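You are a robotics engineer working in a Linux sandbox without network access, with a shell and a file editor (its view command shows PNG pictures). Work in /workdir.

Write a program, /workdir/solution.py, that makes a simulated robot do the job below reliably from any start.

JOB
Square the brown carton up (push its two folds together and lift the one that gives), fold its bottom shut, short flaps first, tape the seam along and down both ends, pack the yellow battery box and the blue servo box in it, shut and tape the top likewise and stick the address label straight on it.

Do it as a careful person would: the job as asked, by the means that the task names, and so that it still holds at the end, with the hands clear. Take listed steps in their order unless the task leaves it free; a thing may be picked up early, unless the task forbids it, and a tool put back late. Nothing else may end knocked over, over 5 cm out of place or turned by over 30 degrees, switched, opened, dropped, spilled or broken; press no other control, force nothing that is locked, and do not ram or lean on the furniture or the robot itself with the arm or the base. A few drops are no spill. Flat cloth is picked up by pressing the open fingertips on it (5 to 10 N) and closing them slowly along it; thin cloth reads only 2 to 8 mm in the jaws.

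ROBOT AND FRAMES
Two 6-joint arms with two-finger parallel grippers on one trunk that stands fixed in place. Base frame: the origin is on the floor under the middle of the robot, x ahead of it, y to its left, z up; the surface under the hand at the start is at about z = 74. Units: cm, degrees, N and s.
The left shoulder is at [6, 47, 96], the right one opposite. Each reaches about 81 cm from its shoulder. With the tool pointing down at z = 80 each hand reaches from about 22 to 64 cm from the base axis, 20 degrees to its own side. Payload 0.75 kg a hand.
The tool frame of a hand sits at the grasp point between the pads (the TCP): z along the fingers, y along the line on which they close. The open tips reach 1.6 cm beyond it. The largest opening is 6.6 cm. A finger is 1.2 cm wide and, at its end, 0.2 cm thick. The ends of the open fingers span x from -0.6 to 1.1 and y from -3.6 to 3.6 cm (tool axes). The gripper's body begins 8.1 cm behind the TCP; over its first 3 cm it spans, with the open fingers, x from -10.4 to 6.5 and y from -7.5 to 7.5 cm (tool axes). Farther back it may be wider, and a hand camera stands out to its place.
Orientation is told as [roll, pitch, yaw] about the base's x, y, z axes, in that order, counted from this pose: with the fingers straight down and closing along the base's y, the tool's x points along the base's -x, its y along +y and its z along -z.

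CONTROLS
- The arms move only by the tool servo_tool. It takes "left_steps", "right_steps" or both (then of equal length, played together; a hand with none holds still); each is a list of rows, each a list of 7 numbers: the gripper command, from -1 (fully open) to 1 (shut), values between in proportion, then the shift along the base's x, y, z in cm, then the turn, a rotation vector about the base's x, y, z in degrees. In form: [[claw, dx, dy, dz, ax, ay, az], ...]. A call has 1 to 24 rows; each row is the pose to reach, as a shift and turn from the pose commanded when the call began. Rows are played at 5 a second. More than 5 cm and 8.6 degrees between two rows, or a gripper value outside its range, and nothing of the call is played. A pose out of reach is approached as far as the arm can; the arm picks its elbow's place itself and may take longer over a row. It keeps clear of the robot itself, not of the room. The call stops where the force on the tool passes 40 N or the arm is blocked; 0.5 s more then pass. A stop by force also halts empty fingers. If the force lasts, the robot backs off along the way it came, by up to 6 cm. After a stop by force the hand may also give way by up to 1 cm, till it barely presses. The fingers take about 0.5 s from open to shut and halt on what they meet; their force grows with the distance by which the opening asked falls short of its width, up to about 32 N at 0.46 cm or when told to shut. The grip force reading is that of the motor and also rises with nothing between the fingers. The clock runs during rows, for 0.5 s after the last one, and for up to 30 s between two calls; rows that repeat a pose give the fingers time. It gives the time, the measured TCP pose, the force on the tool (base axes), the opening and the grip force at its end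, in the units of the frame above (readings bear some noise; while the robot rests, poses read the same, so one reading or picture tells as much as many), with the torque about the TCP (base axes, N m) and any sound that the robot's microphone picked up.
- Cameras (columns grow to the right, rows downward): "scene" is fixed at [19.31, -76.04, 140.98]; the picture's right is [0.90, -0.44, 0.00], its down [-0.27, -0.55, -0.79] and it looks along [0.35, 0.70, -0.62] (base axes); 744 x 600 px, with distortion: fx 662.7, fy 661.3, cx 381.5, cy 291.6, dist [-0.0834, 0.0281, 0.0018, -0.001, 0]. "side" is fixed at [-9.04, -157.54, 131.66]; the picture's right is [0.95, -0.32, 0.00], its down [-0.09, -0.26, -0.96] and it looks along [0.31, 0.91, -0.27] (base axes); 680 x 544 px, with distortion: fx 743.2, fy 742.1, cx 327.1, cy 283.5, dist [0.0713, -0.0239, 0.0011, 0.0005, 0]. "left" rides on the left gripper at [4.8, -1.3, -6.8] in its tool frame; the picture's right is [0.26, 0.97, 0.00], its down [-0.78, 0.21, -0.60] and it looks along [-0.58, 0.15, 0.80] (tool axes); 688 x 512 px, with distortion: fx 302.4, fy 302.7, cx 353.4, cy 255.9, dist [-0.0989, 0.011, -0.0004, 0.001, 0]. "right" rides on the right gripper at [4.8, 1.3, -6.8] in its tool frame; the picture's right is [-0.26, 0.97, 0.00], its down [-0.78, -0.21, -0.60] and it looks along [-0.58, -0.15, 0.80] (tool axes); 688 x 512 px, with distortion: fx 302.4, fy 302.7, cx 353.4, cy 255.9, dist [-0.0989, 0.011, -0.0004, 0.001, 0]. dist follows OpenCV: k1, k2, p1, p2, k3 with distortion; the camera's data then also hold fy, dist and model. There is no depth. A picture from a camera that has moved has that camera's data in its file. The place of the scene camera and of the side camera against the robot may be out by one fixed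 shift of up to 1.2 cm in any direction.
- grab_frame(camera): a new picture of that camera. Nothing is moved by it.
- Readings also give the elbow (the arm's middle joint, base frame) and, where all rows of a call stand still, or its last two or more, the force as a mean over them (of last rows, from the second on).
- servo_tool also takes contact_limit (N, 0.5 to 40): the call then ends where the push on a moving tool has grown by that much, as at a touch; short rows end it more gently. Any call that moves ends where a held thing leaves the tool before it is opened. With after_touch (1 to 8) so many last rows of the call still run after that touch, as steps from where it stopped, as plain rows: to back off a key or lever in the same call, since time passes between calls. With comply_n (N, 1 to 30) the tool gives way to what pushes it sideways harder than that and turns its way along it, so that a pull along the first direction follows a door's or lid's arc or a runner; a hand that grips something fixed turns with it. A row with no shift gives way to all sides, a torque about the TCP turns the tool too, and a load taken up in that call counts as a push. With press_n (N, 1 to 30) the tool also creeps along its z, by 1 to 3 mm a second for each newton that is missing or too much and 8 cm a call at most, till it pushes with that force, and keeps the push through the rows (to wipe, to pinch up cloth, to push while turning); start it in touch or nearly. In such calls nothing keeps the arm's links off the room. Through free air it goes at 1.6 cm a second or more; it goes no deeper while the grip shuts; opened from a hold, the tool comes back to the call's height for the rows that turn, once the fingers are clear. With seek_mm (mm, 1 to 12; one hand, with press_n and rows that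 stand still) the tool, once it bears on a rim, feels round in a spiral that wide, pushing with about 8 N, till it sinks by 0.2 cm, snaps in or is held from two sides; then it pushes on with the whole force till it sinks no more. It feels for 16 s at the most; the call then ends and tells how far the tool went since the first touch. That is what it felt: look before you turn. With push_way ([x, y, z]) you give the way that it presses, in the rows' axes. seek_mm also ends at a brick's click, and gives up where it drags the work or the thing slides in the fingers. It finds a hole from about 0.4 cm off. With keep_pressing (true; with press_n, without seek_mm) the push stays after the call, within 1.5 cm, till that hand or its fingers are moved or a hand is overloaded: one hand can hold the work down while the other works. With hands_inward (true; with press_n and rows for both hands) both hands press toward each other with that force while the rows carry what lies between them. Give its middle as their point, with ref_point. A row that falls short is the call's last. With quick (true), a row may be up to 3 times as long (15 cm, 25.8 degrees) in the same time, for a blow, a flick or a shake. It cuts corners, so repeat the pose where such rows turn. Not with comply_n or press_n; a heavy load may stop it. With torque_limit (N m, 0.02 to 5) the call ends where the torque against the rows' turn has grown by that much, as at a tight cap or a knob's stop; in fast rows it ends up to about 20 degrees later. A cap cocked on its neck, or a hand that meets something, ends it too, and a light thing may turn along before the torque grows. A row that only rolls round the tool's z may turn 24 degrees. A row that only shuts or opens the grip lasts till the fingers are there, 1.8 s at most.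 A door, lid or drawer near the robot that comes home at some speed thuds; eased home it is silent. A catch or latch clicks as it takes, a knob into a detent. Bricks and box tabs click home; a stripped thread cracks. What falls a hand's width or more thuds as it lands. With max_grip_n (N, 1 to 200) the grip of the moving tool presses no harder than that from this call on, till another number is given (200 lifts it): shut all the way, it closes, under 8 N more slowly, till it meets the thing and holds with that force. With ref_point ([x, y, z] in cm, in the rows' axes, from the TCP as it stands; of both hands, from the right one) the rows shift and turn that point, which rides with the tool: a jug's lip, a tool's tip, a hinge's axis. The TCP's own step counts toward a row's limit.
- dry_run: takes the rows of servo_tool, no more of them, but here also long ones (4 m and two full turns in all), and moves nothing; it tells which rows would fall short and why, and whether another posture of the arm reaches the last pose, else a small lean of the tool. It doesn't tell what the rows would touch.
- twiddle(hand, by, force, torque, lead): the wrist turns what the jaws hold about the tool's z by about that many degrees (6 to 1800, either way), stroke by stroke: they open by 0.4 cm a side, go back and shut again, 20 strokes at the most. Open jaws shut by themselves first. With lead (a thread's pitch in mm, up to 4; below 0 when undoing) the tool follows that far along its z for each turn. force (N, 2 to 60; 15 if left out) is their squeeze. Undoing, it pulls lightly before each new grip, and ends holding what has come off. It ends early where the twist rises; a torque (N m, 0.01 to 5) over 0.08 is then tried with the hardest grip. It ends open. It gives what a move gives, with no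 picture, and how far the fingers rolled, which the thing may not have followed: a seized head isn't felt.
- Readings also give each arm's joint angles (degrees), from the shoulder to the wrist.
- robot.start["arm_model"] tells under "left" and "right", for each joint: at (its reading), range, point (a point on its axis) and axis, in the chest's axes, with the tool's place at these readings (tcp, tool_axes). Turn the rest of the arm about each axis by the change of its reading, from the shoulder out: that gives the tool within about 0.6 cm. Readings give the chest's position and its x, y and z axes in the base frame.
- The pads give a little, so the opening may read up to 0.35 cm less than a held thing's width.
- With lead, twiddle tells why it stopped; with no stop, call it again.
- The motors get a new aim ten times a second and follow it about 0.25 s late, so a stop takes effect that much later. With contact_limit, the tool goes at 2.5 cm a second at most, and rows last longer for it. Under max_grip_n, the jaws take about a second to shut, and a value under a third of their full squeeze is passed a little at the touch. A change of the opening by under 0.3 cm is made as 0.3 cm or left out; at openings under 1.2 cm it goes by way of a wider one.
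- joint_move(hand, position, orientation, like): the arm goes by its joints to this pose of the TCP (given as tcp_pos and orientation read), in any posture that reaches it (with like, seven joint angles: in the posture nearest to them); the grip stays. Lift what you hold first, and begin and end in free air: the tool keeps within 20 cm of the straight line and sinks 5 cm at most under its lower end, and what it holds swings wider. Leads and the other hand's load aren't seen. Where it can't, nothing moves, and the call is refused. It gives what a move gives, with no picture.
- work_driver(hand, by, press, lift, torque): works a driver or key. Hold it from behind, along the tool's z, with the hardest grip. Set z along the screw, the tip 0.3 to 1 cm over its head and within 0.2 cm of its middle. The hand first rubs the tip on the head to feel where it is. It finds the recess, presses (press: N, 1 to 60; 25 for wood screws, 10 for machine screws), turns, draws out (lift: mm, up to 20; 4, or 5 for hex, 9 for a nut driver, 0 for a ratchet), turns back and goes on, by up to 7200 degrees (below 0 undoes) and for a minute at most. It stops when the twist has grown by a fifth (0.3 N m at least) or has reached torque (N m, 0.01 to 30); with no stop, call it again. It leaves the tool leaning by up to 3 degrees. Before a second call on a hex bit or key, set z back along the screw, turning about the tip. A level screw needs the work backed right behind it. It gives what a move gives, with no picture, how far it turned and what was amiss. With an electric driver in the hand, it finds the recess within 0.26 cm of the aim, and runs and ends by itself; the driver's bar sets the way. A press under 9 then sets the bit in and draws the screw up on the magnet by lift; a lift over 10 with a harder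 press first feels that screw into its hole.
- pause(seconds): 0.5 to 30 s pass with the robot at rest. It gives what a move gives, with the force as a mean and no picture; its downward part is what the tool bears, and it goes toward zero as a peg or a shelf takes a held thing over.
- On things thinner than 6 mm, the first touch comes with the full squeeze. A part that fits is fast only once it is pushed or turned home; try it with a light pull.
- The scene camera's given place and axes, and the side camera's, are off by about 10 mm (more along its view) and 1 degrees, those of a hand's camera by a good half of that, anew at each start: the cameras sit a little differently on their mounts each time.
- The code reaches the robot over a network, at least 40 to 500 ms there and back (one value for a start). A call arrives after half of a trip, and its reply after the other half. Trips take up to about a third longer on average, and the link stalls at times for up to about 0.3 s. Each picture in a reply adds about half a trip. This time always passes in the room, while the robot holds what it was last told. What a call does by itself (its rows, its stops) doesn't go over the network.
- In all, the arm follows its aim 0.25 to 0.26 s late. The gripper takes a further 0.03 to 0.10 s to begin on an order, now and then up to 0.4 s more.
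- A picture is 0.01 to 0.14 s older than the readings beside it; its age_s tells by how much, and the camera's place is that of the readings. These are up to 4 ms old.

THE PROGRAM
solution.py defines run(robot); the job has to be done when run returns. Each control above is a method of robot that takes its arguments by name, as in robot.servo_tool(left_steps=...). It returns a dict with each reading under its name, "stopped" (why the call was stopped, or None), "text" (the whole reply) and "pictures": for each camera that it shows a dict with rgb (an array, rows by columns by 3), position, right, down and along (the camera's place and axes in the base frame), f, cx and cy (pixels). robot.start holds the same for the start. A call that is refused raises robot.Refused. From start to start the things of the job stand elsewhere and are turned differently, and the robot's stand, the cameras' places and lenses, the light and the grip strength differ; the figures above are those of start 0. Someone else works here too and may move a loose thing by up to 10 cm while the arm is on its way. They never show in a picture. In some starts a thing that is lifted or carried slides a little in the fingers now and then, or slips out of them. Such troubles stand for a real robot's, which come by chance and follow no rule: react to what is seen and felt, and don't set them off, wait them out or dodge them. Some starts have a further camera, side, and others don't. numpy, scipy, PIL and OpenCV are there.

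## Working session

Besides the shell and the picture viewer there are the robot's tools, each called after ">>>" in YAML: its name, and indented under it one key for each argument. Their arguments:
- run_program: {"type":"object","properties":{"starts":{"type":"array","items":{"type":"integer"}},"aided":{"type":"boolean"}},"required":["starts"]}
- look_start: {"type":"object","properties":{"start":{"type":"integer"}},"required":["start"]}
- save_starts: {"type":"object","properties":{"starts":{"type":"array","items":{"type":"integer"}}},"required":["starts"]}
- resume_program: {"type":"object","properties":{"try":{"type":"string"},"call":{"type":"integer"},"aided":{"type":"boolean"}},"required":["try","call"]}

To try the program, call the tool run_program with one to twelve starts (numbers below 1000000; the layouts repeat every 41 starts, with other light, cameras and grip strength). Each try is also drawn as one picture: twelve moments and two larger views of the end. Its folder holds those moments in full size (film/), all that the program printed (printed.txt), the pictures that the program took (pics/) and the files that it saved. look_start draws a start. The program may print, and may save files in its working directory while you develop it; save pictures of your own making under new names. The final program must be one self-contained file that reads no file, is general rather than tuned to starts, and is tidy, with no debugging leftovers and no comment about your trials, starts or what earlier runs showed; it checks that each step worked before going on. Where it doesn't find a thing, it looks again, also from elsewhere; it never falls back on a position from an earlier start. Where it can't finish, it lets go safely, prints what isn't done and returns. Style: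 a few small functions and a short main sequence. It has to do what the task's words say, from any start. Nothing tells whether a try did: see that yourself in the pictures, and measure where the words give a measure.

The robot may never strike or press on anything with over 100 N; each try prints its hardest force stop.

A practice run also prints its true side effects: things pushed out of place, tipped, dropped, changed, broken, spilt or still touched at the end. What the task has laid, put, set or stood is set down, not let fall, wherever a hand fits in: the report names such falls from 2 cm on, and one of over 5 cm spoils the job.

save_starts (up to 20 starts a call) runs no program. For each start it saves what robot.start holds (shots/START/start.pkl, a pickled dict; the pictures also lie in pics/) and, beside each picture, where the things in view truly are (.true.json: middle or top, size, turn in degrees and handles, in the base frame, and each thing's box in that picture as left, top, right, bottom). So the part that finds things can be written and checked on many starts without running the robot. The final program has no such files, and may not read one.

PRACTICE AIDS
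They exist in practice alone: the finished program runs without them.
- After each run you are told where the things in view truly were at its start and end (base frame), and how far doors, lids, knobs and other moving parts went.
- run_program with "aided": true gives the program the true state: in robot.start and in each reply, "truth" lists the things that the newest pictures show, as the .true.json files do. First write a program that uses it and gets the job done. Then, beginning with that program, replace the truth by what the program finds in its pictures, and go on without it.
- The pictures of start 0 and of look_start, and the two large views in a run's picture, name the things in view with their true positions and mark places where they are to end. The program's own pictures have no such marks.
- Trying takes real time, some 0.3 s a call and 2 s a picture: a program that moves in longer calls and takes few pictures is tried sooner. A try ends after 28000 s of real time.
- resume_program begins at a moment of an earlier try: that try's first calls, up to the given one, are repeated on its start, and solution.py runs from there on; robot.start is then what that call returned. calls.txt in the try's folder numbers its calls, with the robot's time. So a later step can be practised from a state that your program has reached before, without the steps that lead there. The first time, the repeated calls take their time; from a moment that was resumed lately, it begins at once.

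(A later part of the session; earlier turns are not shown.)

```bash
cd /workdir; cat src/a_base.py
```

```text
"""Sets up a flat carton, tapes its bottom, packs two boxes, tapes its top and sticks the label on.

Lengths are in cm, angles in degrees. A hand's pose is the point between its fingertips and its tool axes.
"""
import itertools

import cv2
import numpy as np
from scipy import ndimage
from scipy.optimize import least_squares
from scipy.spatial.transform import Rotation

X, Y, UP = np.eye(3)
DOWN = np.diag([-1.0, 1.0, -1.0])       # tool axes with the fingers straight down
FLIP = np.diag([-1.0, -1.0, 1.0])       # half a roll of the hand
OPEN, SHUT = 6.6, 0.0                   # openings of the fingers
TABLE = 74.0
TIP = 1.6                               # from the TCP to the fingertips
FRICTION = np.array([0.17, 0.38, 0.45, 0.15, 0.3, 0.15])    # by how much each joint trails its command, unloaded
SAG = np.array([0, 1.6, -0.2, 0, 0, 0])                     # and by how much it hangs below it
JOINT_MIN = np.array([-175, -104, 16, -175, -105, -175])
JOINT_MAX = np.array([175, 70, 178, 175, 126, 175])
FINGER = np.array([[-0.6, 0, 0], [1.1, 0, 0], [-0.6, 0.3, 0], [1.1, 0.3, 0],       # from its inner face
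                   [3.2, 0, -7], [-3.2, 0, -7], [3.2, 1.9, -7], [-3.2, 1.9, -7]])
PALM = np.array([[x, y, z] for x, half, z in ((1.5, 7.5, -9.7), (-1.5, 7.5, -9.7), (6.5, 2.5, -8.2), (-10.4, 2.1, -11),
                                              (-7, 2.1, -9.7), (0, 3, -21)) for y in (-half, 0, half)])


class Trouble(Exception):
    """A step did not work."""


# ---------------------------------------------------------------- geometry

def unit(v):
    v = np.asarray(v, float)
    return v / np.linalg.norm(v)


def spin(vector):
    """The rotation matrix of a rotation vector."""
    return cv2.Rodrigues(np.radians(np.asarray(vector, float)))[0]


def turn(axis, angle):
    return spin(unit(axis) * angle)


def rotvec(R):
    return np.degrees(Rotation.from_matrix(R).as_rotvec())


def wrap(angle, period=360):
    return (angle + period / 2) % period - period / 2


def heading(angle):
    return turn(UP, angle) @ X


def bearing(v):
    return np.degrees(np.arctan2(v[1], v[0]))


def point(xy, z):
    return np.array([xy[0], xy[1], z], float)


def tool(z, y):
    """Tool axes with the fingers along z, closing along y."""
    z = unit(z)
    y = unit(np.asarray(y, float) - z * np.dot(y, z))
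    return np.column_stack([np.cross(y, z), y, z])


def slant(way, dip):
    """Tool axes with the fingers pointing that way and dipped below the level, the camera underneath."""
    return tool(cos(dip) * unit(way) - sin(dip) * UP, np.cross(UP, way))


def hand_points(p, R, opening=OPEN):
    """Points on the outside of a hand."""
    finger = np.concatenate([a + np.linspace(0, 1, 6)[:, None] * (b - a)
                             for a, b in zip(FINGER[[1, 0, 3, 2]], FINGER[4:])]) + opening / 2 * Y
    return p + np.concatenate([finger, finger * [1, -1, 1], PALM]) @ R.T


def extent(R, opening, way):
    """How far the fingertips stand out that way from the point between them."""
    tips = FINGER[:4] + opening / 2 * Y
    return (np.concatenate([tips, tips * [1, -1, 1]]) @ R.T @ way).max()


def cos(angle):
    return np.cos(np.radians(angle))


def sin(angle):
    return np.sin(np.radians(angle))


class Frame:
    """A place on the table, with the axes u (its heading) and v (to the left of that)."""

    def __init__(self, pose):
        self.pose = np.array(pose, float)
        self.u, self.v = heading(pose[2]), heading(pose[2] + 90)

    def at(self, u, v, height):
        return point(self.pose, TABLE + height) + u * self.u + v * self.v

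    def local(self, points):
        return (points - self.at(0, 0, 0)) @ np.column_stack([self.u, self.v, UP])


# ---------------------------------------------------------------- the arms

class Arm:
    """One arm: its kinematics, where it truly is (p, R), and where it was last sent (aim, aim_R)."""

    def __init__(self, side):
        self.side = side
        self.mirror = np.array([1, 1, 1, 1, 1, 1] if side == 'right' else [-1, 1, 1, -1, 1, -1])
        self.shoulder = np.array([6, -47 * self.mirror[0], 96.0])
        self.offset = np.zeros(6)       # true joint angles less the readings
        self.mount = np.zeros(6)        # shift and turn of the hand camera on its mount
        self.grip = OPEN

    def forward(self, q):
        a = q * self.mirror
        upper = spin(a[0] * UP) @ spin(a[1] * Y)
        fore = upper @ spin(a[2] * Y)
        R = fore @ spin(a[3] * UP) @ spin(a[4] * Y) @ spin(a[5] * UP)
        return self.shoulder + upper @ [5.95, 0, 30] + 30 * fore[:, 2] + (20 + TIP) * R[:, 2], R

    def joints(self, p, R, near=None):
        """The joint angles for a pose, or None beyond reach."""
        w = p - (20 + TIP) * R[:, 2] - self.shoulder
        waist, r, upper = bearing(w), np.hypot(w[0], w[1]), np.hypot(5.95, 30)
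        c = (w @ w - upper ** 2 - 900) / (60 * upper)
        if abs(c) > 1:
            return None
        bend, crank = np.arccos(c), np.arctan2(5.95, 30)
        lift = np.degrees(np.arctan2(r, w[2]) - np.arctan2(30 * np.sin(bend), upper + 30 * np.cos(bend)) - crank)
        elbow = np.degrees(bend + crank)
        M = (spin(waist * UP) @ spin((lift + elbow) * Y)).T @ R
        pitch = np.degrees(np.arccos(np.clip(M[2, 2], -1, 1)))
        q = np.array([waist, lift, elbow, bearing(M[:, 2]), pitch, bearing(M[2] * [-1, 1, 1])])
        both = [wrap(q) * self.mirror, wrap(q + [0, 0, 0, 180, -2 * pitch, 180]) * self.mirror]
        return both[0] if near is None else min(both, key=lambda s: np.abs(s - near).sum())

    def slack(self, p, R):
        """How far the nearest joint is from its end at this pose; below 0 it is out of reach."""
        q = self.joints(p, R)
        return -99.0 if q is None else min(np.min(q - JOINT_MIN), np.min(JOINT_MAX - q))

    def easier(self, p, R):
        """These tool axes or the same rolled half a turn, whichever twists the wrist less."""
        return min(R, R @ FLIP, key=lambda axes: 999 if self.slack(p, axes) < -90 else abs(self.joints(p, axes)[5]))

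    def arc(self, start, end, n):
        """Poses at which each joint turns evenly, with the arm raised where the hand would swing low."""
        t = np.linspace(0, 1, n + 1)[:, None]
        for rise in range(0, 25, 3):
            poses = [self.forward(q) for q in start + t * (end - start) - rise * np.sin(np.pi * t) * np.eye(6)[1]]
            lowest = np.array([hand_points(p, R)[:, 2].min() for p, R in poses])
            if lowest.min() > min(lowest[0], lowest[-1], 100) - 0.7:
                break
        return poses[1:]

    def true_pose(self, q, p, R, offset):
        """Where a pose that is read at these joint angles truly is."""
        (p0, R0), (p1, R1) = self.forward(q), self.forward(q + offset)
        return p + p1 - p0, R1 @ R0.T @ R

    def read(self, reply):
        r = {k[len(self.side) + 1:]: v for k, v in reply.items() if k.startswith(self.side + '_')}
        R = Rotation.from_euler('xyz', r['orientation'], degrees=True).as_matrix() @ DOWN
        self.q = np.delete(np.array(r['joint angles'], float), 2)
        self.reading = (self.q, np.array(r['tcp_pos']) + TIP * R[:, 2], R)
        self.p, self.R = self.true_pose(*self.reading, self.offset)
        self.force = np.array(r.get('mean force', r['force']), float)
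        self.width = r['width']

    def rest(self):
        """After a stop, aim and command are where the hand is."""
        self.aim, self.aim_R = self.p, self.R
        self.told, self.told_R = self.reading[1:]
        self.last, self.lead = self.q + self.offset, np.zeros(6)

    def trim(self):
        """In free air, the next move makes up for what the hand misses its aim by."""
        self.told = self.told + self.p - self.aim
        self.told_R = self.R @ self.aim_R.T @ self.told_R
        self.last = self.q + self.offset

    def commands(self, path, lead):
        """What to tell the arm for a path: less the joints' offsets and sag, and ahead by what friction holds back."""
        out = []
        for p, R, grip in path:
            q = self.joints(p, R, self.last)
            if q is None:
                raise Trouble(f'the {self.side} hand cannot reach {np.round(p)}')
            if lead:
                band = FRICTION + 0.52 * (sin(q[1] + 11) + sin(q[1] + q[2])) * np.eye(6)[1]
                self.lead = np.clip(self.lead + 8 * band * (q - self.last), -band, band)
            out.append((*self.forward(q - self.offset - SAG + self.lead), grip))
            self.last = q
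        return out

    def rows(self, commands):
        """Rows for servo_tool, counted from what the arm was last told."""
        tcp, R0 = self.told - TIP * self.told_R[:, 2], self.told_R
        self.told, self.told_R = commands[-1][:2]
        return [[float(v) for v in (1 - 2 * grip / OPEN, *(p - TIP * R[:, 2] - tcp), *rotvec(R @ R0.T))]
                for p, R, grip in commands]


def interpolate(starts, goals, step, sweep):
    """For each arm, evenly spaced poses from its start through its goals; the arms pass their goals together."""
    paths, now = {arm: [] for arm in goals}, starts
    for k in range(max(map(len, goals.values()))):
        to = {}
        for arm, stops in goals.items():
            stop = tuple(stops[min(k, len(stops) - 1)]) + (None,) * 3
            to[arm] = [old if new is None else new for old, new in zip(now[arm], stop)]
        turns = {arm: rotvec(to[arm][1] @ now[arm][1].T) for arm in goals}
        need = max(max(np.linalg.norm(to[arm][0] - now[arm][0]) / step, np.linalg.norm(turns[arm]) / sweep)
                   for arm in goals)
        for t in np.linspace(0, 1, max(1, int(np.ceil(need - 1e-6))) + 1)[1:]:
            for arm in goals:
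                (p, R, _), (p1, _, grip) = now[arm], to[arm]
                paths[arm].append((p + t * (p1 - p), spin(t * turns[arm]) @ R, grip))
        now = to
    return paths


class Bot:
    """Moves both arms, in true coordinates."""

    def __init__(self, robot):
        self.robot = robot
        self.places = {}        # where things were last seen
        self.L, self.R = self.arms = Arm('left'), Arm('right')
        self.note(robot.start)
        for arm in self.arms:
            arm.rest()

    def note(self, reply):
        self.reply = reply
        for arm in self.arms:
            arm.read(reply)

    def pause(self, seconds=0.5):
        self.note(self.robot.pause(seconds=seconds))

    def play(self, paths, free=False, lead=True, **options):
        """Plays a path for each arm. Gives the reason of a stop, or None."""
        feels = 'press_n' in options
        commands = {arm: arm.commands(path, lead and not feels) for arm, path in paths.items()}
        commands = interpolate({arm: (arm.told, arm.told_R, arm.grip) for arm in paths}, commands, 4.5, 8)
        for arm, path in paths.items():
            arm.aim, arm.aim_R, arm.grip = path[-1]
        for i in range(0, max(map(len, commands.values())), 24):
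            rows = {arm.side + '_steps': arm.rows(c[i:i + 24]) for arm, c in commands.items()}
            self.note(self.robot.servo_tool(**rows, **options))
            why = self.reply['stopped'] or ('out of reach' if 'out of reach' in self.reply['text'] else None)
            if why or feels:
                for arm in paths:
                    arm.rest()
            if why:
                return why
        if free:
            for arm in paths:
                arm.trim()
        return None

    def go(self, goals, step=2.5, sweep=5.5, **options):
        """Straight moves through goals = {arm: [(p, R, grip), ...]}; what is None or left out stays."""
        starts = {arm: (arm.aim, arm.aim_R, arm.grip) for arm in goals}
        return self.play(interpolate(starts, goals, step, sweep), **options)

    def move(self, arm, p=None, R=None, grip=None, **options):
        return self.go({arm: [(p, R, grip)]}, **options)

    def check(self, why):
        if why:
            raise Trouble(f'a move was cut short ({why})')

    def travel(self, goals):
        """A move through free air to goals = {arm: (p, R, grip)}."""
        ends = {arm: (arm.q + arm.offset, arm.joints(p, R)) for arm, (p, R, _) in goals.items()}
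        if any(q is None for _, q in ends.values()):
            raise Trouble('a pose is out of reach')
        n = int(max(np.abs(q1 - q0) @ [1.5, 1.5, 1.2, 0.7, 0.7, 0.7] for q0, q1 in ends.values()) / 6) + 3
        self.check(self.play({arm: [(p, R, goals[arm][2]) for p, R in arm.arc(*ends[arm], n)] for arm in goals},
                             free=True))

    def reach(self, goals, **options):
        """A straight move through free air that ends exactly at its goals."""
        self.check(self.go(goals, free=True, **options))
        for _ in range(2):
            off = [arm for arm in goals if np.linalg.norm(arm.aim - arm.p) > 0.2]
            if off:
                self.check(self.go({arm: [()] for arm in off}, free=True))

    def bear(self, arm, force, way=-UP, most=4.0):
        """The hand goes on along the way until it pushes with that force."""
        gone = 0
        while gone == 0 or force + arm.force @ way > 0.5:
            step = np.clip((force + arm.force @ way) / 20, 0.25, 0.7)
            gone += step
            if gone > most:
                raise Trouble('the hand meets nothing to press on')
            self.check(self.move(arm, arm.aim + step * way, step=0.5))

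    def feel(self, arm, p):
        """The hand comes down on what it should touch at p, and lifts off. Gives how much higher that was."""
        self.reach({arm: [(p + 1.5 * UP,)]})
        self.check(self.move(arm, p - 0.6 * UP, step=0.5))
        higher = (arm.p - p) * UP
        self.reach({arm: [(p + higher + 0.9 * UP,)]}, step=0.7)
        print('   felt', arm.side, higher[2].round(2))  #DEV
        return higher

    def grip(self, arm, opening, force=200):
        self.check(self.play({arm: [(arm.aim, arm.aim_R, opening)] * 6}, max_grip_n=force))
        return arm.width
```

```bash
cd /workdir; cat src/f_square.py; cat src/z_dev.py
```

```text
# ---------------------------------------------------------------- squaring the carton up

MOUTH = HEIGHT / 2 + FLAP       # from the carton's middle to the ends of its long flaps


def feeder_gap(bot, poses):
    """How far the label and its feeder keep from the far side and the left end of the flat carton at each pose."""
    corners = placed(FEEDER[:2], bot.places['label'][None]).reshape(-1, 3)
    return np.array([(Frame(pose).local(corners)[:, :2] * [-1, 1] - (LENGTH / 2, MOUTH)).max(1).min() for pose in poses])


def opening_place(bot):
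    """Where both hands work well on the flat carton."""
    for shift in np.arange(0, 1.01, 0.05):
        pose = np.array([38, -8, -60]) + shift * np.array([-2.5, -10, 3])
        if feeder_gap(bot, [pose])[0] > 3:
            break
    return pose


def see_lying(bot, corners):
    """Looks at the lying carton, whose corner angle is near one of these. Gives its frame and its angles."""
    guess = Frame(bot.places['carton'])
    make_way(bot, bot.R)
    middle = guess.at(7 * cos(max(corners)), 0, 7 * sin(max(corners)))
    views = look(bot, bot.R, middle, 30 + 4 * sin(max(corners)), -UP - 0.6 * guess.u + 0.2 * guess.v, 0.5 * guess.v - UP)
    fits = [fit(views, lying_carton, (*guess.pose, a, flap), (2, 2, 4, 2 + a / 15, 2 - flap / 4), 3000)
            for a in corners for flap in ([0, -30] if a < 5 else [-30])]
    print('   fits', *[f'{x} {s:.2f}' for x, s in fits])  #DEV
    x, score = max(fits, key=lambda f: f[1])
    tr(bot, 'seen')  #DEV
    if score < 0.6:
        return locate(bot, 'carton'), 2, 0
    bot.places['carton'] = x[:3]
    return Frame(x[:3]), x[3], x[4]


def drag_carton(bot, carton, goal):
    """Two fingertips draw the flat carton over the table and turn it, keeping it off the feeder."""
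    arm, t = bot.R, np.linspace(0, 1, 13)[:, None]
    paths = [carton.pose + t * (goal - carton.pose) - k * sin(180 * t) * [0.5, 1, 0] for k in range(7)]
    path = max(paths, key=lambda poses: min(feeder_gap(bot, poses[2:]).min(), 1.5))
    stops = [(Frame(pose).at(12, 0, 0.2), turn(UP, pose[2] + 90) @ DOWN) for pose in path]
    p, R = stops[0]
    make_way(bot, arm)
    bot.travel({arm: (p + 12 * UP, R, OPEN)})
    bot.reach({arm: [(p + 2.5 * UP,)]})
    bot.check(bot.move(arm, p, step=0.7))
    peek(bot, 'pressed')  #DEV
    bot.check(bot.go({arm: stops}, step=1, sweep=3))
    peek(bot, 'dragged')  #DEV
    bot.check(bot.move(arm, arm.aim + 4 * UP, step=1, free=True))
    bot.places['carton'] = goal


def blade(way, dip):
    """Tool axes with the fingers pointing that way and dipped below the level, one finger under the other."""
    return tool(cos(dip) * way - sin(dip) * UP, -UP)


def lift_flap(bot, carton):
    """A right fingertip gets under the upper layer's near flap and bends it up."""
    arm, R = bot.R, blade(carton.v, 46)
    middle = R @ [0, -2, 0]         # from the lower fingertip to between the fingers
    middle = middle + bot.feel(arm, carton.at(12, -MOUTH - 0.9, 0.2) + middle)

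    def at_edge(angle, lead):
        edge = carton.at(12, -HEIGHT / 2 - FLAP * cos(angle), 0.85 + FLAP * sin(angle))
        return edge + R @ [0, -lead, 0.6] + middle,

    bot.reach({arm: [(carton.at(12, -MOUTH - 0.6, 0.55) + middle,)]}, step=0.3)
    bot.check(bot.move(arm, *at_edge(0, 0.2), step=0.3))
    peek(bot, 'at edge')  #DEV
    for angles in ([5, 10, 15], [20, 25, 30], [35, 40, 45], [50, 55]):  #DEV
        bot.check(bot.go({arm: [at_edge(a, 1.1) for a in angles]}, step=0.5))
        peek(bot, f'flap {angles[-1]}')  #DEV
    bot.check(bot.go({arm: [at_edge(a, 0) for a in (45, 30, 15)] + [(carton.at(12, -14, 2.5) + middle,)]}, step=1))
    peek(bot, 'flap off')  #DEV


def lift_fold(bot, carton, R):
    """A left fingertip gets under the left fold, swings it up and lets it down again."""
    arm = bot.L

    def under(angle, radius):
        return carton.at(LENGTH / 2 - radius * cos(angle), -3, radius * sin(angle)) + middle,

    middle = R @ [0, -OPEN / 2 - 0.3, 0]
    bot.check(bot.go({arm: [(arm.aim + 5 * UP,), (under(0, 21.8)[0] + 4 * UP, R, OPEN)]}, free=True))
    middle = middle + bot.feel(arm, *under(0, 21.8))
    bot.reach({arm: [under(0.7, 21.4)]}, step=0.3)
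    peek(bot, 'ready')  #DEV
    bot.check(bot.go({arm: [under(0.8, 19.6), under(3, 18.9)]}, step=0.4))
    peek(bot, 'under')  #DEV
    bot.check(bot.go({arm: [under(a, 18.9) for a in range(5, 36, 5)]}, step=0.8))
    peek(bot, 'lifted')  #DEV
    bot.check(bot.go({arm: [under(a, 19) for a in range(30, 0, -5)] + [under(3, 23)]}, step=1.2))
    peek(bot, 'lowered')  #DEV


def prise_open(bot, carton):
    """Lifts the left fold while the lower layer is pinned down, so that the walls keep a little apart."""
    L, R = bot.arms
    hold, left = carton.at(2, -2, 1.3), blade(heading(carton.pose[2] - 30), 47)
    bot.travel({L: (hold + 12 * UP, left, SHUT), R: (carton.at(12, -12, 12), blade(carton.v, 46), 4)})
    bot.reach({L: [(hold + 1.5 * UP,)]})
    bot.check(bot.move(L, hold - 0.5 * UP, step=0.6))
    bot.bear(L, 15)
    carton = confirm(bot, R, flat_carton, carton)
    lift_flap(bot, carton)
    bot.reach({R: [(carton.at(15, -13.5, 1.4), None, SHUT)]}, step=0.6)
    bot.check(bot.go({R: [(carton.at(15, -9, 1.2),), (carton.at(15, -9, 0.6),)]}, step=0.6))
    bot.bear(R, 16)
    peek(bot, 'pinned')  #DEV
    if R.p[2] > TABLE + 0.95:
        raise Trouble('the upper flap has not come up')
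    lift_fold(bot, carton, left)
    bot.check(bot.go({R: [(carton.at(15, -9, 1.3),), (carton.at(15, -14.5, 3),)]}, step=0.8, free=True))
    peek(bot, 'out')  #DEV
    rise(bot, L, R)


def right_fold(carton, angle, u, up):
    """A point near the outer edge of the right fold when the carton's corners have this angle."""
    return carton.at(LENGTH / 2 + WIDTH * cos(angle) + u, -0.5, CARD + WIDTH * sin(angle) + up)


def meet_folds(bot, carton, p, R):
    """The left fingertips come to the left fold, and the right hand to this pose. Gives the left hand's way out."""
    left = slant(heading(carton.pose[2] - 25), 42)
    stop = carton.at(-LENGTH / 2 - 0.3, -0.5, extent(left, SHUT, -UP) + 0.2)
    bot.travel({bot.L: (stop - 3 * carton.u + 13 * UP, left, SHUT), bot.R: (point(p, max(p[2] + 6, 86)), R, OPEN)})
    bot.reach({bot.L: [(stop - 2 * carton.u + UP,), (stop - 1.2 * carton.u,)], bot.R: [(p + 2 * UP,), (p,)]}, step=1.2)
    bot.check(bot.move(bot.L, stop, step=0.4))
    return {bot.L: [(stop - 5 * carton.u + 2 * UP,), (stop - 12 * carton.u + 15 * UP,)]}


def push_folds(bot, carton, corner):
    """Pushes the folds together and lifts the right one, which gives."""
    def behind(angle, push):
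        R = turn(carton.v, np.interp(angle, (15, 90), (12, -8))) @ upright
        return right_fold(carton, angle, 0.5 + extent(R, OPEN, -carton.u) - push, -min(1.5, angle / 8)), R

    upright = bot.R.easier(carton.at(15, 0, 8), tool(-UP, carton.v))
    away = meet_folds(bot, carton, *behind(corner, -1.5))
    bot.check(bot.go({bot.R: [behind(corner, 1.2)]}, step=0.4))
    peek(bot, 'closed in')  #DEV
    for angles in ([15, 20, 30], [40, 50, 60], [70, 80], [90, 98]):  #DEV
        bot.check(bot.go({bot.R: [behind(a, np.interp(a, (10, 40), (1.6, 1))) for a in angles if a > corner]}, step=0.7))
        peek(bot, f'at {angles[-1]}')  #DEV
    bot.check(bot.go({bot.R: [behind(a, -0.5) for a in range(90, 39, -10)]}, step=1.2))
    bot.check(bot.go(away))
    peek(bot, 'back')  #DEV
    rise(bot, *bot.arms)


def overbend(bot, carton, corner):
    """Draws the top on past square with two fingertips, so that the walls spring back to square."""
    def on_top(angle, press):
        return right_fold(carton, angle, -2.5, CARD + extent(R, OPEN, -UP) - press),

    R = turn(carton.v, 5) @ bot.R.easier(carton.at(10, 0, 14), tool(-UP, carton.v))
    away = meet_folds(bot, carton, *on_top(corner, -0.7), R)
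    for angles in ([corner + 2], np.linspace(corner + 6, 80, 4), [88, 95]):  #DEV
        bot.check(bot.go({bot.R: [on_top(a, 0.9 if a > corner + 3 else 0.4) for a in angles]}, step=0.5))
        peek(bot, f'at {angles[-1]}')  #DEV
    bot.check(bot.go(away))
    peek(bot, 'L away')  #DEV
    for angles in ([105, 115], [125, 134]):  #DEV
        bot.check(bot.go({bot.R: [on_top(a, 0.9) for a in angles]}, step=0.7))
        peek(bot, f'at {angles[-1]}')  #DEV
    bot.check(bot.go({bot.R: [on_top(a, np.interp(a, (85, 135), (-2, 0.3))) for a in range(135, 84, -10)]}, step=1))
    peek(bot, 'back')  #DEV
    rise(bot, *bot.arms, height=96)


def bring_carton(bot):
    goal, carton = opening_place(bot), see_lying(bot, [2])[0]
    for _ in range(4):
        if np.all(np.abs(carton.pose - goal) < (2, 2.5, 7)) and feeder_gap(bot, [carton.pose])[0] > 1.5:
            return
        drag_carton(bot, carton, goal)
        carton = see_lying(bot, [2])[0]
    raise Trouble('the flat carton does not follow')


def start_carton(bot):
    prise_open(bot, Frame(bot.places['carton']))


def squeeze(bot):
    carton, corner, _ = see_lying(bot, [10])
    push_folds(bot, carton, corner)


def squeeze2(bot):
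    carton, corner, _ = see_lying(bot, [35, 50, 65])
    overbend(bot, carton, corner)
    see_lying(bot, [45, 70, 88])

# ---------------------------------------------------------------- development helpers
import pickle, os, builtins, time, traceback, io
np.set_printoptions(precision=2, suppress=True, linewidth=200)
def print(*a, **k):
    with open('log.txt', 'a') as f: builtins.print(*a, file=f, **k)
TRUTH = {}
class Spy:
    def __init__(s, robot, calls=0):
        s.r, s.calls, s.start, s.Refused = robot, calls, robot.start, robot.Refused; s.see(robot.start); s.time = 0
    def see(s, r):
        for t in r.get('truth') or []: TRUTH[t['name'].replace('brown carton ', '')] = dict(t, call=s.calls)
    def __getattr__(s, name):
        def f(**kw):
            s.calls += 1; r = getattr(s.r, name)(**kw); s.see(r); s.time = r.get('time_s', s.time)
            more = [l[:160] for l in r['text'].split('\n') if 'heard' in l or 'reach' in l or 'left the' in l or 'slid' in l]
            if r.get('stopped') or more: print(f'    ![{s.calls}]', (r.get('stopped') or '')[:90], *more)
            return r
        return f
def _plain(o, memo):
    """program objects as plain data"""
    if isinstance(o, Spy): return None
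    if type(o).__name__ in ('Arm', 'Bot', 'View', 'Job', 'Carton', 'Thing', 'Frame'):
        if id(o) not in memo:
            memo[id(o)] = d = {'__c': type(o).__name__}
            d.update({k: _plain(v, memo) for k, v in o.__dict__.items() if k not in ('cache', 'reply')})
        return memo[id(o)]
    if isinstance(o, dict): return {k: _plain(v, memo) for k, v in o.items()}
    if isinstance(o, (list, tuple)): return type(o)(_plain(v, memo) for v in o)
    return o
def _alive(o, memo):
    if isinstance(o, dict) and '__c' in o:
        if id(o) not in memo:
            memo[id(o)] = x = object.__new__(globals()[o['__c']])
            x.__dict__.update({k: _alive(v, memo) for k, v in o.items() if k != '__c'})
        return memo[id(o)]
    if isinstance(o, dict): return {k: _alive(v, memo) for k, v in o.items()}
    if isinstance(o, (list, tuple)): return type(o)(_alive(v, memo) for v in o)
    return o
def keep(tag, what):
    k = len([f for f in os.listdir('.') if f.endswith('.pk')])
    pickle.dump((_plain(what, {}), TRUTH), open(f'{k:02}_{tag}.pk', 'wb'))
def fetch(path):
    what, truth = pickle.load(open(path, 'rb')); return _alive(what, {}), truth
def shot(bot, tag, cams=('scene', 'side')):
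    for c in cams:
        try: cv2.imwrite(f'{bot.robot.calls:03}_{tag}_{c}.png', bot.robot.grab_frame(camera=c)['pictures'][c]['rgb'][..., ::-1])
        except bot.robot.Refused: bot.robot.calls -= 0
def draw(v, faces, im=None):
    im = v.rgb[..., ::-1].copy() if im is None else im
    for f in faces:
        for a, b in zip(f, np.roll(f, -1, 0)):
            P = a + np.linspace(0, 1, max(2, int(np.linalg.norm(b - a) * 2)))[:, None] * (b - a)
            for u in v.project(P)[~hidden(v.p, P, faces)]: cv2.circle(im, tuple(np.round(u * 8).astype(int)), 6, (0, 160, 0), -1, cv2.LINE_AA, 3)
    return im
def tpose(name, T=None):
    t = (T or TRUTH).get(name); return None if t is None else np.array([*t['centre'][:2], t['yaw']])
NAMES = {'carton': 'brown carton', 'gun': 'red tape gun', 'label': 'address label', 'yellow': 'yellow battery box', 'blue': 'blue servo box'}
GAUGE = [np.zeros(3)]
def mapped(p):
    g = GAUGE[0]; p = np.array(p, float); return point((turn(UP, g[2]) @ point(p, 0))[:2] + g[:2], p[2])
def gauge(bot):
    ns = [n for n in NAMES if bot.places[n] is not None and NAMES[n] in TRUTH]
    def res(g):
        GAUGE[0] = g; return np.concatenate([(mapped(TRUTH[NAMES[n]]['centre']) - bot.places[n])[:2] for n in ns])
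    if ns:
        r = least_squares(res, np.zeros(3), loss='soft_l1', f_scale=0.3); GAUGE[0] = bot.gauge = r.x; print('gauge', r.x, ns, r.fun)
def versus(name, pose):
    t = TRUTH.get(NAMES[name])
    if t: print('   seen', name, pose, 'err', (pose - mapped(t['centre']))[:2], round(wrap(pose[2] - t['yaw'] - GAUGE[0][2], 180), 1), 'z', t['centre'][2])
def fm(v, n=1): return '(' + ' '.join(f'{x:.{n}f}' for x in v) + ')'
def tr(bot, tag=''):
    s = f'[{bot.robot.calls}] {tag}'; F = Frame(bot.places.get('carton', (0, 0, 0)))
    for a in bot.arms:
        if a.p[2] < 99 and abs(a.p[1]) < 40: s += f' {a.side[0].upper()}{fm(F.local(a.p))} lag{fm(F.local(a.aim) - F.local(a.p))} F{fm(F.local(a.force) - F.local(0 * UP), 0)}'
    for n, t in sorted(TRUTH.items()):
        if 'now' in t and abs(t['now']) > 0.9 and n not in ('back wall', 'right wall'): s += f' {"".join(w[0] for w in n.split())}={t["now"]:.0f}'
    t = TRUTH.get('brown carton')
    if t: s += f' C{fm(mapped(t["centre"]))} {t["yaw"] + GAUGE[0][2]:.0f} t{t.get("tilt")}'
    print(s)
def glob_(p):
    import glob; return sorted(glob.glob(p))[-1]
def ck(bot, tag):
    bot.pause(); bot.calls = bot.robot.calls; keep(f'ck_{tag}_T{bot.robot.time:.1f}', bot); print('CKPT', tag, 'call', bot.calls, 'time', bot.robot.time)
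def main(robot, *fs, after=None):
    if robot.start['time_s'] < 1: bot = Bot(Spy(robot))
    else:
        import glob
        c = [(abs(float(f.split('_T')[-1][:-3]) - robot.start['time_s']), f) for f in glob.glob('/workdir/runs/*/*_ck_*_T*.pk')]
        def miss(f): return sum(np.abs(a.q - np.delete(robot.start[a.side + '_joint angles'], 2)).sum() for a in fetch(f)[0].arms)
        path = min([f for d, f in sorted(c)[:6]], key=miss); print('from', path, robot.start['time_s'], miss(path))
        bot, T = fetch(path); TRUTH.update(T); bot.robot = Spy(robot, bot.calls); GAUGE[0] = getattr(bot, 'gauge', np.zeros(3)); bot.reply = robot.start
        for a in bot.arms:
            if not hasattr(a, 'last'): a.last = a.q + a.offset
        tag = after or path.split('_ck_')[1].split('_T')[0]; names = [f.__name__ for f in fs]
        if tag in names: fs = fs[names.index(tag) + 1:]
    for f in fs:
        print('==', f.__name__); t0 = time.process_time()
        try: f(bot)
        except Exception as e:
            print('FAILED', repr(e)[:90], [l.split('line ')[-1] for l in traceback.format_exc().split('\n') if 'line ' in l][1:] if isinstance(e, Trouble) else traceback.format_exc()); tr(bot); shot(bot, 'fail', ('scene', 'side', 'left', 'right')); return False
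        ck(bot, f.__name__)
    return True
def peek(bot, tag=''):
    """fresh truth"""
    bot.robot.grab_frame(camera='scene'); tr(bot, tag)
```

```bash
cd /workdir; cat src/b_sight.py src/c_fit.py
```

```text
# ---------------------------------------------------------------- the hand cameras

CAMERA = np.array([4.8, 1.3, -8.4])         # the right hand's, from the fingertips; the left one's is mirrored
SIGHT = np.array([-0.38, -0.12, 0.92])      # the way in which it sees past the fingers best
ASIDE = {'left': [28, 42, 104], 'right': [30, -56, 102]}
SURVEY = {      # joint angles from which the cameras see the table with the wrists set very differently
    'left': [[7, -19, 140, 74, 40, 104], [9, 10, 93, 35, 96, -12], [40, 30, 74, 41, 89, 1],
             [32, 40, 48, 45, 94, 100], [59, 5, 93, -1, 56, 101], [47, 33, 54, -10, 79, -99],
             [70, 10, 110, -69, 42, -112]],
    'right': [[-35, -19, 136, 63, 68, 84], [-17, 10, 107, 55, 80, 95], [35, -10, 137, 79, 39, 18],
              [31, 29, 72, 31, 90, 14], [40, 31, 53, -17, 99, -110], [54, 30, 75, -52, 93, -121],
              [41, -29, 139, -56, 66, -53]]}


class View:
    """A picture from a hand camera: projects points and casts rays in the base frame."""

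    def __init__(self, picture, arm):
        self.arm, self.reading, self.width = arm, arm.reading, arm.width
        self.rgb = np.ascontiguousarray(picture['rgb'])
        self.K = np.array([[picture['f'], 0, picture['cx']], [0, picture.get('fy', picture['f']), picture['cy']],
                           [0, 0, 1.0]])
        self.dist = np.array(picture.get('dist', np.zeros(5)), float)
        u, _, vt = np.linalg.svd(np.column_stack([picture['right'], picture['down'], picture['along']]))
        _, p, R = arm.reading
        self.in_hand = R.T @ (picture['position'] - p), R.T @ u @ vt
        self.place()

    def place(self):
        """Puts the camera where the arm's calibration says it is."""
        p, R = self.hand = self.arm.true_pose(*self.reading, self.arm.offset)
        self.p = p + R @ (self.in_hand[0] + self.arm.mount[:3])
        self.R = R @ spin(self.arm.mount[3:]) @ self.in_hand[1]
        self.cache = {}

    def project(self, points):
        c = (points - self.p) @ self.R
        x, y = (np.clip(c[..., k] / np.maximum(c[..., 2], 1e-3), -1.7, 1.7) for k in (0, 1))
        k1, k2, p1, p2, k3 = self.dist
        r2 = np.minimum(x * x + y * y, 3.0)
        k = 1 + r2 * (k1 + r2 * (k2 + r2 * k3))
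        bent = x * k + 2 * p1 * x * y + p2 * (r2 + 2 * x * x), y * k + p1 * (r2 + 2 * y * y) + 2 * p2 * x * y
        return np.stack(bent, -1) * self.K[[0, 1], [0, 1]] + self.K[:2, 2]

    def rays(self, pixels):
        """In the camera's axes."""
        flat = cv2.undistortPointsIter(np.reshape(pixels, (-1, 1, 2)).astype(float), self.K, self.dist, None, None,
                                       (cv2.TERM_CRITERIA_COUNT, 25, 0))[:, 0]
        return np.column_stack([flat, np.ones(len(flat))])

    def sample(self, image, points):
        """The image's values where the points are seen; zero outside the picture."""
        pixels = self.project(points).astype(np.float32)
        rows = pixels.reshape(-1, pixels.shape[-2], 2)
        values = np.concatenate([cv2.remap(image, part, None, cv2.INTER_LINEAR)
                                 for part in np.array_split(rows, len(rows) // 30000 + 1)])
        return values.reshape(pixels.shape[:-1] + image.shape[2:])

    def clear(self):
        """A mask of the picture without its rim and the hand's own fingers."""
        if 'clear' not in self.cache:
            mask = np.ones(self.rgb.shape[:2], np.float32)
            for side in (-1, 1):
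                outline = (FINGER + self.width / 2 * Y) * [1, side, 1]
                pixels = self.project(self.hand[0] + outline @ self.hand[1].T)
                pixels = np.concatenate([pixels, pixels[-4:] + [side * 150, 400], pixels[-4:] + [0, 400]])
                cv2.fillConvexPoly(mask, cv2.convexHull(pixels.astype(np.int32)), 0)
            self.cache['clear'] = cv2.erode(mask, np.ones((11, 11)), borderValue=0)
        return self.cache['clear']

    def sees(self, points):
        return self.sample(self.clear(), points) > 0.99

    def edges(self, blur):
        if blur not in self.cache:
            self.cache[blur] = edge_field(self.rgb, self.clear(), blur)
        return self.cache[blur]


def grid(low, high, z, per_cm):
    """Level points in rows of y and columns of x."""
    x, y = np.meshgrid(*(np.arange(a, b, 1 / per_cm) for a, b in zip(low, high)))
    return np.stack([x, y, np.full_like(x, z)], -1)


def table_features(view):
    """Places, rays and descriptors of the features in a view, found as if seen from straight above."""
    low, per_cm = np.array([18, -60]), 11
    points = grid(low, [72, 32], TABLE, per_cm)
    steep = np.linalg.norm(points - view.p, axis=-1) < 1.8 * (view.p[2] - TABLE)
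    mask = cv2.erode((view.sees(points) & steep).astype(np.uint8), np.ones((7, 7)))
    image = view.sample(view.rgb[..., 2] // 2 + view.rgb[..., 1] // 2, points)
    found, descriptors = cv2.SIFT_create(contrastThreshold=0.006).detectAndCompute(image, mask)
    best = np.argsort([-f.response for f in found])[:2500]
    places = np.array([point(low + np.array(found[k].pt) / per_cm - 0.25 / per_cm, TABLE) for k in best])
    return places, view.rays(view.project(places)), descriptors[best]


def matched_rays(views):
    """For features that look alike in two views: the views' numbers, the rays, and whether they fit a plane."""
    features, out = [table_features(v) for v in views], []
    for (i, a), (j, b) in itertools.combinations(enumerate(features), 2):
        pairs = np.array([(m.queryIdx, m.trainIdx) for m, other in cv2.BFMatcher().knnMatch(a[2], b[2], k=2)
                          if m.distance < 0.85 * other.distance], int).reshape(-1, 2)
        pairs = pairs[np.linalg.norm(a[0][pairs[:, 0]] - b[0][pairs[:, 1]], axis=1) < 10]
        if len(pairs) >= 10:
            good = cv2.findHomography(a[0][pairs[:, 0], :2], b[0][pairs[:, 1], :2], cv2.RANSAC, 0.3)[1].ravel()
            out += [(i, j, a[1][m], b[1][n], bool(g) and good.sum() >= 12) for (m, n), g in zip(pairs, good)]
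    return [np.array(column) for column in zip(*out)]


def calibrate(arms, views):
    """Finds the joints' offsets and the cameras' mounts at which all views agree. Gives what is left of the error."""
    first, second, first_ray, second_ray, use = matched_rays(views)
    spread = np.tile([1, 0.25, 0.25, 3, 3, 3, 0.7, 0.7, 0.9, 0.5, 0.5, 0.5], 2)

    def meeting(x):
        """How far each two rays miss each other, how high over the table they meet, and at what angle."""
        for arm, part in zip(arms, x.reshape(2, 2, 6)):
            arm.offset, arm.mount = part
        for v in views:
            v.place()
        places, axes = np.array([v.p for v in views]), np.array([v.R for v in views])
        ways = [np.einsum('nij,nj->ni', axes[k], ray) for k, ray in ((first, first_ray), (second, second_ray))]
        slopes = [w[:, :2] / w[:, 2:] for w in ways]
        hits = [places[k, :2] + s * (TABLE - places[k, 2:]) for k, s in zip((first, second), slopes)]
        gap, parallax = hits[0] - hits[1], slopes[0] - slopes[1]
        angle = np.linalg.norm(parallax, axis=1)
        return ((gap[:, 0] * parallax[:, 1] - gap[:, 1] * parallax[:, 0]) / angle,
                -(gap * parallax).sum(1) / angle ** 2, angle)

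    def errors(x, noise, use, level):
        miss, height, angle = meeting(x)
        e = np.concatenate([miss[use], (height * angle)[level]]) / noise
        return np.concatenate([np.sign(e) * np.sqrt(np.log1p(e * e)) * 0.5, x / spread])

    x, level = np.zeros(24), np.zeros_like(use)
    for noise in (1.0, 0.2, 0.1, 0.07, 0.07):
        x = least_squares(errors, x, args=(noise, use, level), x_scale=spread, max_nfev=10).x
        miss, height, angle = meeting(x)
        if noise < 1:
            use = (np.abs(miss) < 0.3) & (height > -1.5) & (height < 12)
            heights = np.arange(-1.5, 1.5, 0.02)
            density = np.exp(-((height[use & (angle > 0.3), None] - heights) / 0.15) ** 2).sum(0)
            peaks = (density == ndimage.maximum_filter1d(density, 31)) & (density > 0.35 * density.max())
            level = use & (np.abs(height - heights[peaks][0]) < 0.2 + 0.05 / angle) & (angle > 0.2)
    print('CAL', use.sum(), level.sum(), np.bincount(np.r_[first[use], second[use]]), np.median(np.abs(miss[use])).round(3), heights[peaks], '\n', x.reshape(2, 12))  #DEV
    return np.median(np.abs(miss[use]))


def photo(bot, arm):
    return View(bot.robot.grab_frame(camera=arm.side)['pictures'][arm.side], arm)


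def look(bot, arm, target, distance, *sights):
    """Pictures of the target from that distance, looking about along each sight. The hand starts high and empty."""
    views, mirror = [], np.array([1, arm.mirror[0], 1])
    for sight in sights or [-UP]:
        options = []
        for lean, roll in itertools.product((0, 0.2, 0.4, 0.7), range(0, 360, 20)):
            way = unit(unit(sight) + lean * heading(bearing(target - arm.shoulder)))
            R = turn(way, roll) @ tool(way, Y) @ tool(SIGHT * mirror, Y).T
            p = target - distance * way - R @ (CAMERA * mirror)
            q, hand = arm.joints(p, R), hand_points(p, R)
            if arm.slack(p, R) > 6 and q[4] > 15 and abs(q[3]) < 100 and 20 < hand[:, 0].min() < hand[:, 0].max() < 60:
                options.append((np.abs(q - arm.q).sum() + 500 * lean, p, R))
        if options:
            _, p, R = min(options, key=lambda o: o[0])
            bot.travel({arm: (p, R, OPEN)})
            bot.pause()
            views.append(photo(bot, arm))
    if not views:
        raise Trouble('there is no place to look from')
    keep('look', views)  #DEV
    return views


def rise(bot, *arms, height=95):
    """The hands go straight up, drawing in where they have to."""
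    goals = {}
    for arm in arms:
        p = point(arm.aim, max(arm.aim[2], height))
        while arm.slack(p, arm.aim_R) < -90:
            p = p - heading(bearing(p - arm.shoulder))
        goals[arm] = [(p,)]
    bot.check(bot.go(goals, free=True))


def stand_aside(bot, *arms):
    """The hands rise and go to the sides."""
    rise(bot, *arms)
    bot.travel({arm: (np.array(ASIDE[arm.side], float), DOWN, OPEN) for arm in arms})


def survey(bot):
    """Looks over the table with both hands, and calibrates them on what they see."""
    views = []
    stand_aside(bot, *bot.arms)
    for arm in bot.arms:
        for q in SURVEY[arm.side]:
            bot.travel({arm: (*arm.forward(np.array(q, float)), OPEN)})
            bot.pause()
            views.append(photo(bot, arm))
        stand_aside(bot, arm)
    keep('survey', views)  #DEV
    if calibrate(bot.arms, views) > 0.1:
        raise Trouble('the hand cameras do not agree')
    for arm in bot.arms:
        arm.read(bot.reply)
        arm.rest()
    return views


# ---------------------------------------------------------------- fitting shapes to pictures

def edge_field(rgb, clear, blur):
    """Where a picture has edges and which way they run: the cosine and sine of twice their normal's angle."""
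    image = cv2.GaussianBlur(np.log(rgb.astype(np.float32) + 15), (0, 0), 0.8)
    dy, dx = np.gradient(image, axis=(0, 1))
    energy = cv2.GaussianBlur((dx * dx + dy * dy).mean(2), (0, 0), 1.6) + 0.009 ** 2
    field = np.stack([(dx * dx - dy * dy).mean(2), (2 * dx * dy).mean(2)], -1) * (clear / energy)[..., None]
    return cv2.GaussianBlur(field, (0, 0), blur) * np.float32(np.sqrt(1 + blur ** 2 / 2))


def hidden(eye, points, faces):
    """Which points the faces (parallelograms) hide from the eye."""
    a, b = faces[:, 1] - faces[:, 0], faces[:, 3] - faces[:, 0]
    frames = np.linalg.inv(np.stack([a, b, np.cross(a, b) / np.linalg.norm(np.cross(a, b), axis=1)[:, None]], -1))
    e = np.einsum('fij,fj->fi', frames, eye - faces[:, 0])
    p = np.einsum('fij,nfj->nfi', frames, points[:, None] - faces[:, 0])
    t = e[:, 2] / (e[:, 2] - p[..., 2] + 1e-9)
    hit = e[:, :2] + t[..., None] * (p[..., :2] - e[:, :2])
    return ((t > 0) & (t < 0.998) & (hit > 0).all(-1) & (hit < 1).all(-1)).any(1)


def agreement(views, shape, guess, spacing):
    """A function that tells how well the shape's edges lie on the views' edges, for many poses near the guess."""
    faces = shape(guess[None])[0]
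    ends = np.roll(faces, -1, 1).reshape(-1, 3)
    counts = np.round(np.linalg.norm(ends - faces.reshape(-1, 3), axis=1) / spacing).astype(int)
    edge = np.repeat(np.arange(len(counts)), counts)
    part = np.concatenate([(np.arange(n) + 0.5) / max(n, 1) for n in counts])[:, None]

    def marks(x):
        faces = shape(x)
        a, b = (f.reshape(len(x), -1, 3)[:, edge] for f in (faces, np.roll(faces, -1, 2)))
        return (a + part * (b - a)).astype(np.float32), (b - a).astype(np.float32)

    points = marks(guess[None])[0][0]
    shown = [v.sees(points) & ~hidden(v.p, points, faces) for v in views]

    def score(x, blur):
        points, ways = marks(x)
        total = np.zeros(len(x))
        for v, seen in zip(views, shown):
            if seen.any():
                here = v.project(points[:, seen])
                dx, dy = np.moveaxis(v.project(points[:, seen] + 0.02 * ways[:, seen]) - here, -1, 0)
                field = cv2.remap(v.edges(blur), here.astype(np.float32), None, cv2.INTER_LINEAR)
                total += ((field[..., 0] * (dy * dy - dx * dx) - field[..., 1] * 2 * dx * dy)
                          / (dx * dx + dy * dy + 1e-9)).sum(1)
        return total / max(np.sum(shown), 20)

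    return score


def fit(views, shape, guess, spread, tries=1200, spacing=1.5):
    """The pose near the guess at which the shape fits the views best, and how well it fits."""
    random, guess, spread = np.random.default_rng(0), np.array(guess, float), np.array(spread, float)
    crowd = guess + spread * random.normal(size=(tries, len(guess)))
    for blur, rounds in ((5, 5), (2, 6), (0.6, 6)):
        score = agreement(views, shape, crowd[:20].mean(0) if blur < 5 else guess, spacing)
        for _ in range(rounds):
            crowd = crowd[np.argsort(-score(crowd, blur))[:40]]
            a, b, c = crowd[random.integers(0, 40, (3, 200))]
            steps = spread * random.normal(size=a.shape) * (random.random(a.shape) < 0.4) * 0.1 * blur
            crowd = np.concatenate([crowd, a + 0.6 * (b - c) + steps * random.random((200, 1))])
    scores = score(crowd, 0.6)
    return crowd[scores.argmax()], scores.max()


def placed(faces, x):
    """Faces put on the table at the places and turns x[:, :3]."""
    c, s = (f(np.radians(x[:, 2]))[:, None, None] for f in (np.cos, np.sin))
    along, across, up = np.moveaxis(faces + np.zeros((len(x), 1, 1, 1)), -1, 0)
    return np.stack([x[:, 0, None, None] + c * along - s * across, x[:, 1, None, None] + s * along + c * across,
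                     TABLE + up], -1)


def face(corner, a, b):
    corner, a, b = np.broadcast_arrays(corner, a, b)
    return np.stack([corner, corner + a, corner + a + b, corner + b], -2)


def block(size, middle=(0, 0), foot=0.0):
    """The top and the sides of a block."""
    a, b, c = np.diag(size)
    low = point(middle, foot) - (a + b) / 2
    return np.array([face(low + c, a, b), face(low, a, c), face(low + b, a, c), face(low, b, c), face(low + a, b, c)])


def mosaic(views, images, points):
    """The views' images at the points, blended so that the steepest views count most."""
    weights = np.array([v.sees(points) * ((v.p[2] - points[..., 2]) / np.linalg.norm(points - v.p, axis=-1)) ** 4
                        for v in views])
    values = np.array([v.sample(image, points) for v, image in zip(views, images)])
    return np.einsum('vij,vij...->ij...', weights / (weights.sum(0) + 0.02), values)


class Plan:
    """The table from straight above, pieced together from views at one height; shapes are fitted to it roughly."""
    low, high, per_cm, p = np.array([16, -86]), np.array([76, 38]), 4, np.array([45, 0, 1e4])

    def __init__(self, views, height):
        self.views, self.points = views, grid(self.low, self.high, TABLE + height, self.per_cm)
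        self.rgb = mosaic(views, [cv2.GaussianBlur(v.rgb, (0, 0), 1) for v in views], self.points)

    def project(self, points):
        return (points[..., :2] - self.low) * self.per_cm

    def sees(self, points):
        return np.ones(points.shape[:-1], bool)

    def edges(self, blur):
        return edge_field(self.rgb, 1.0, blur).astype(np.float32)
```

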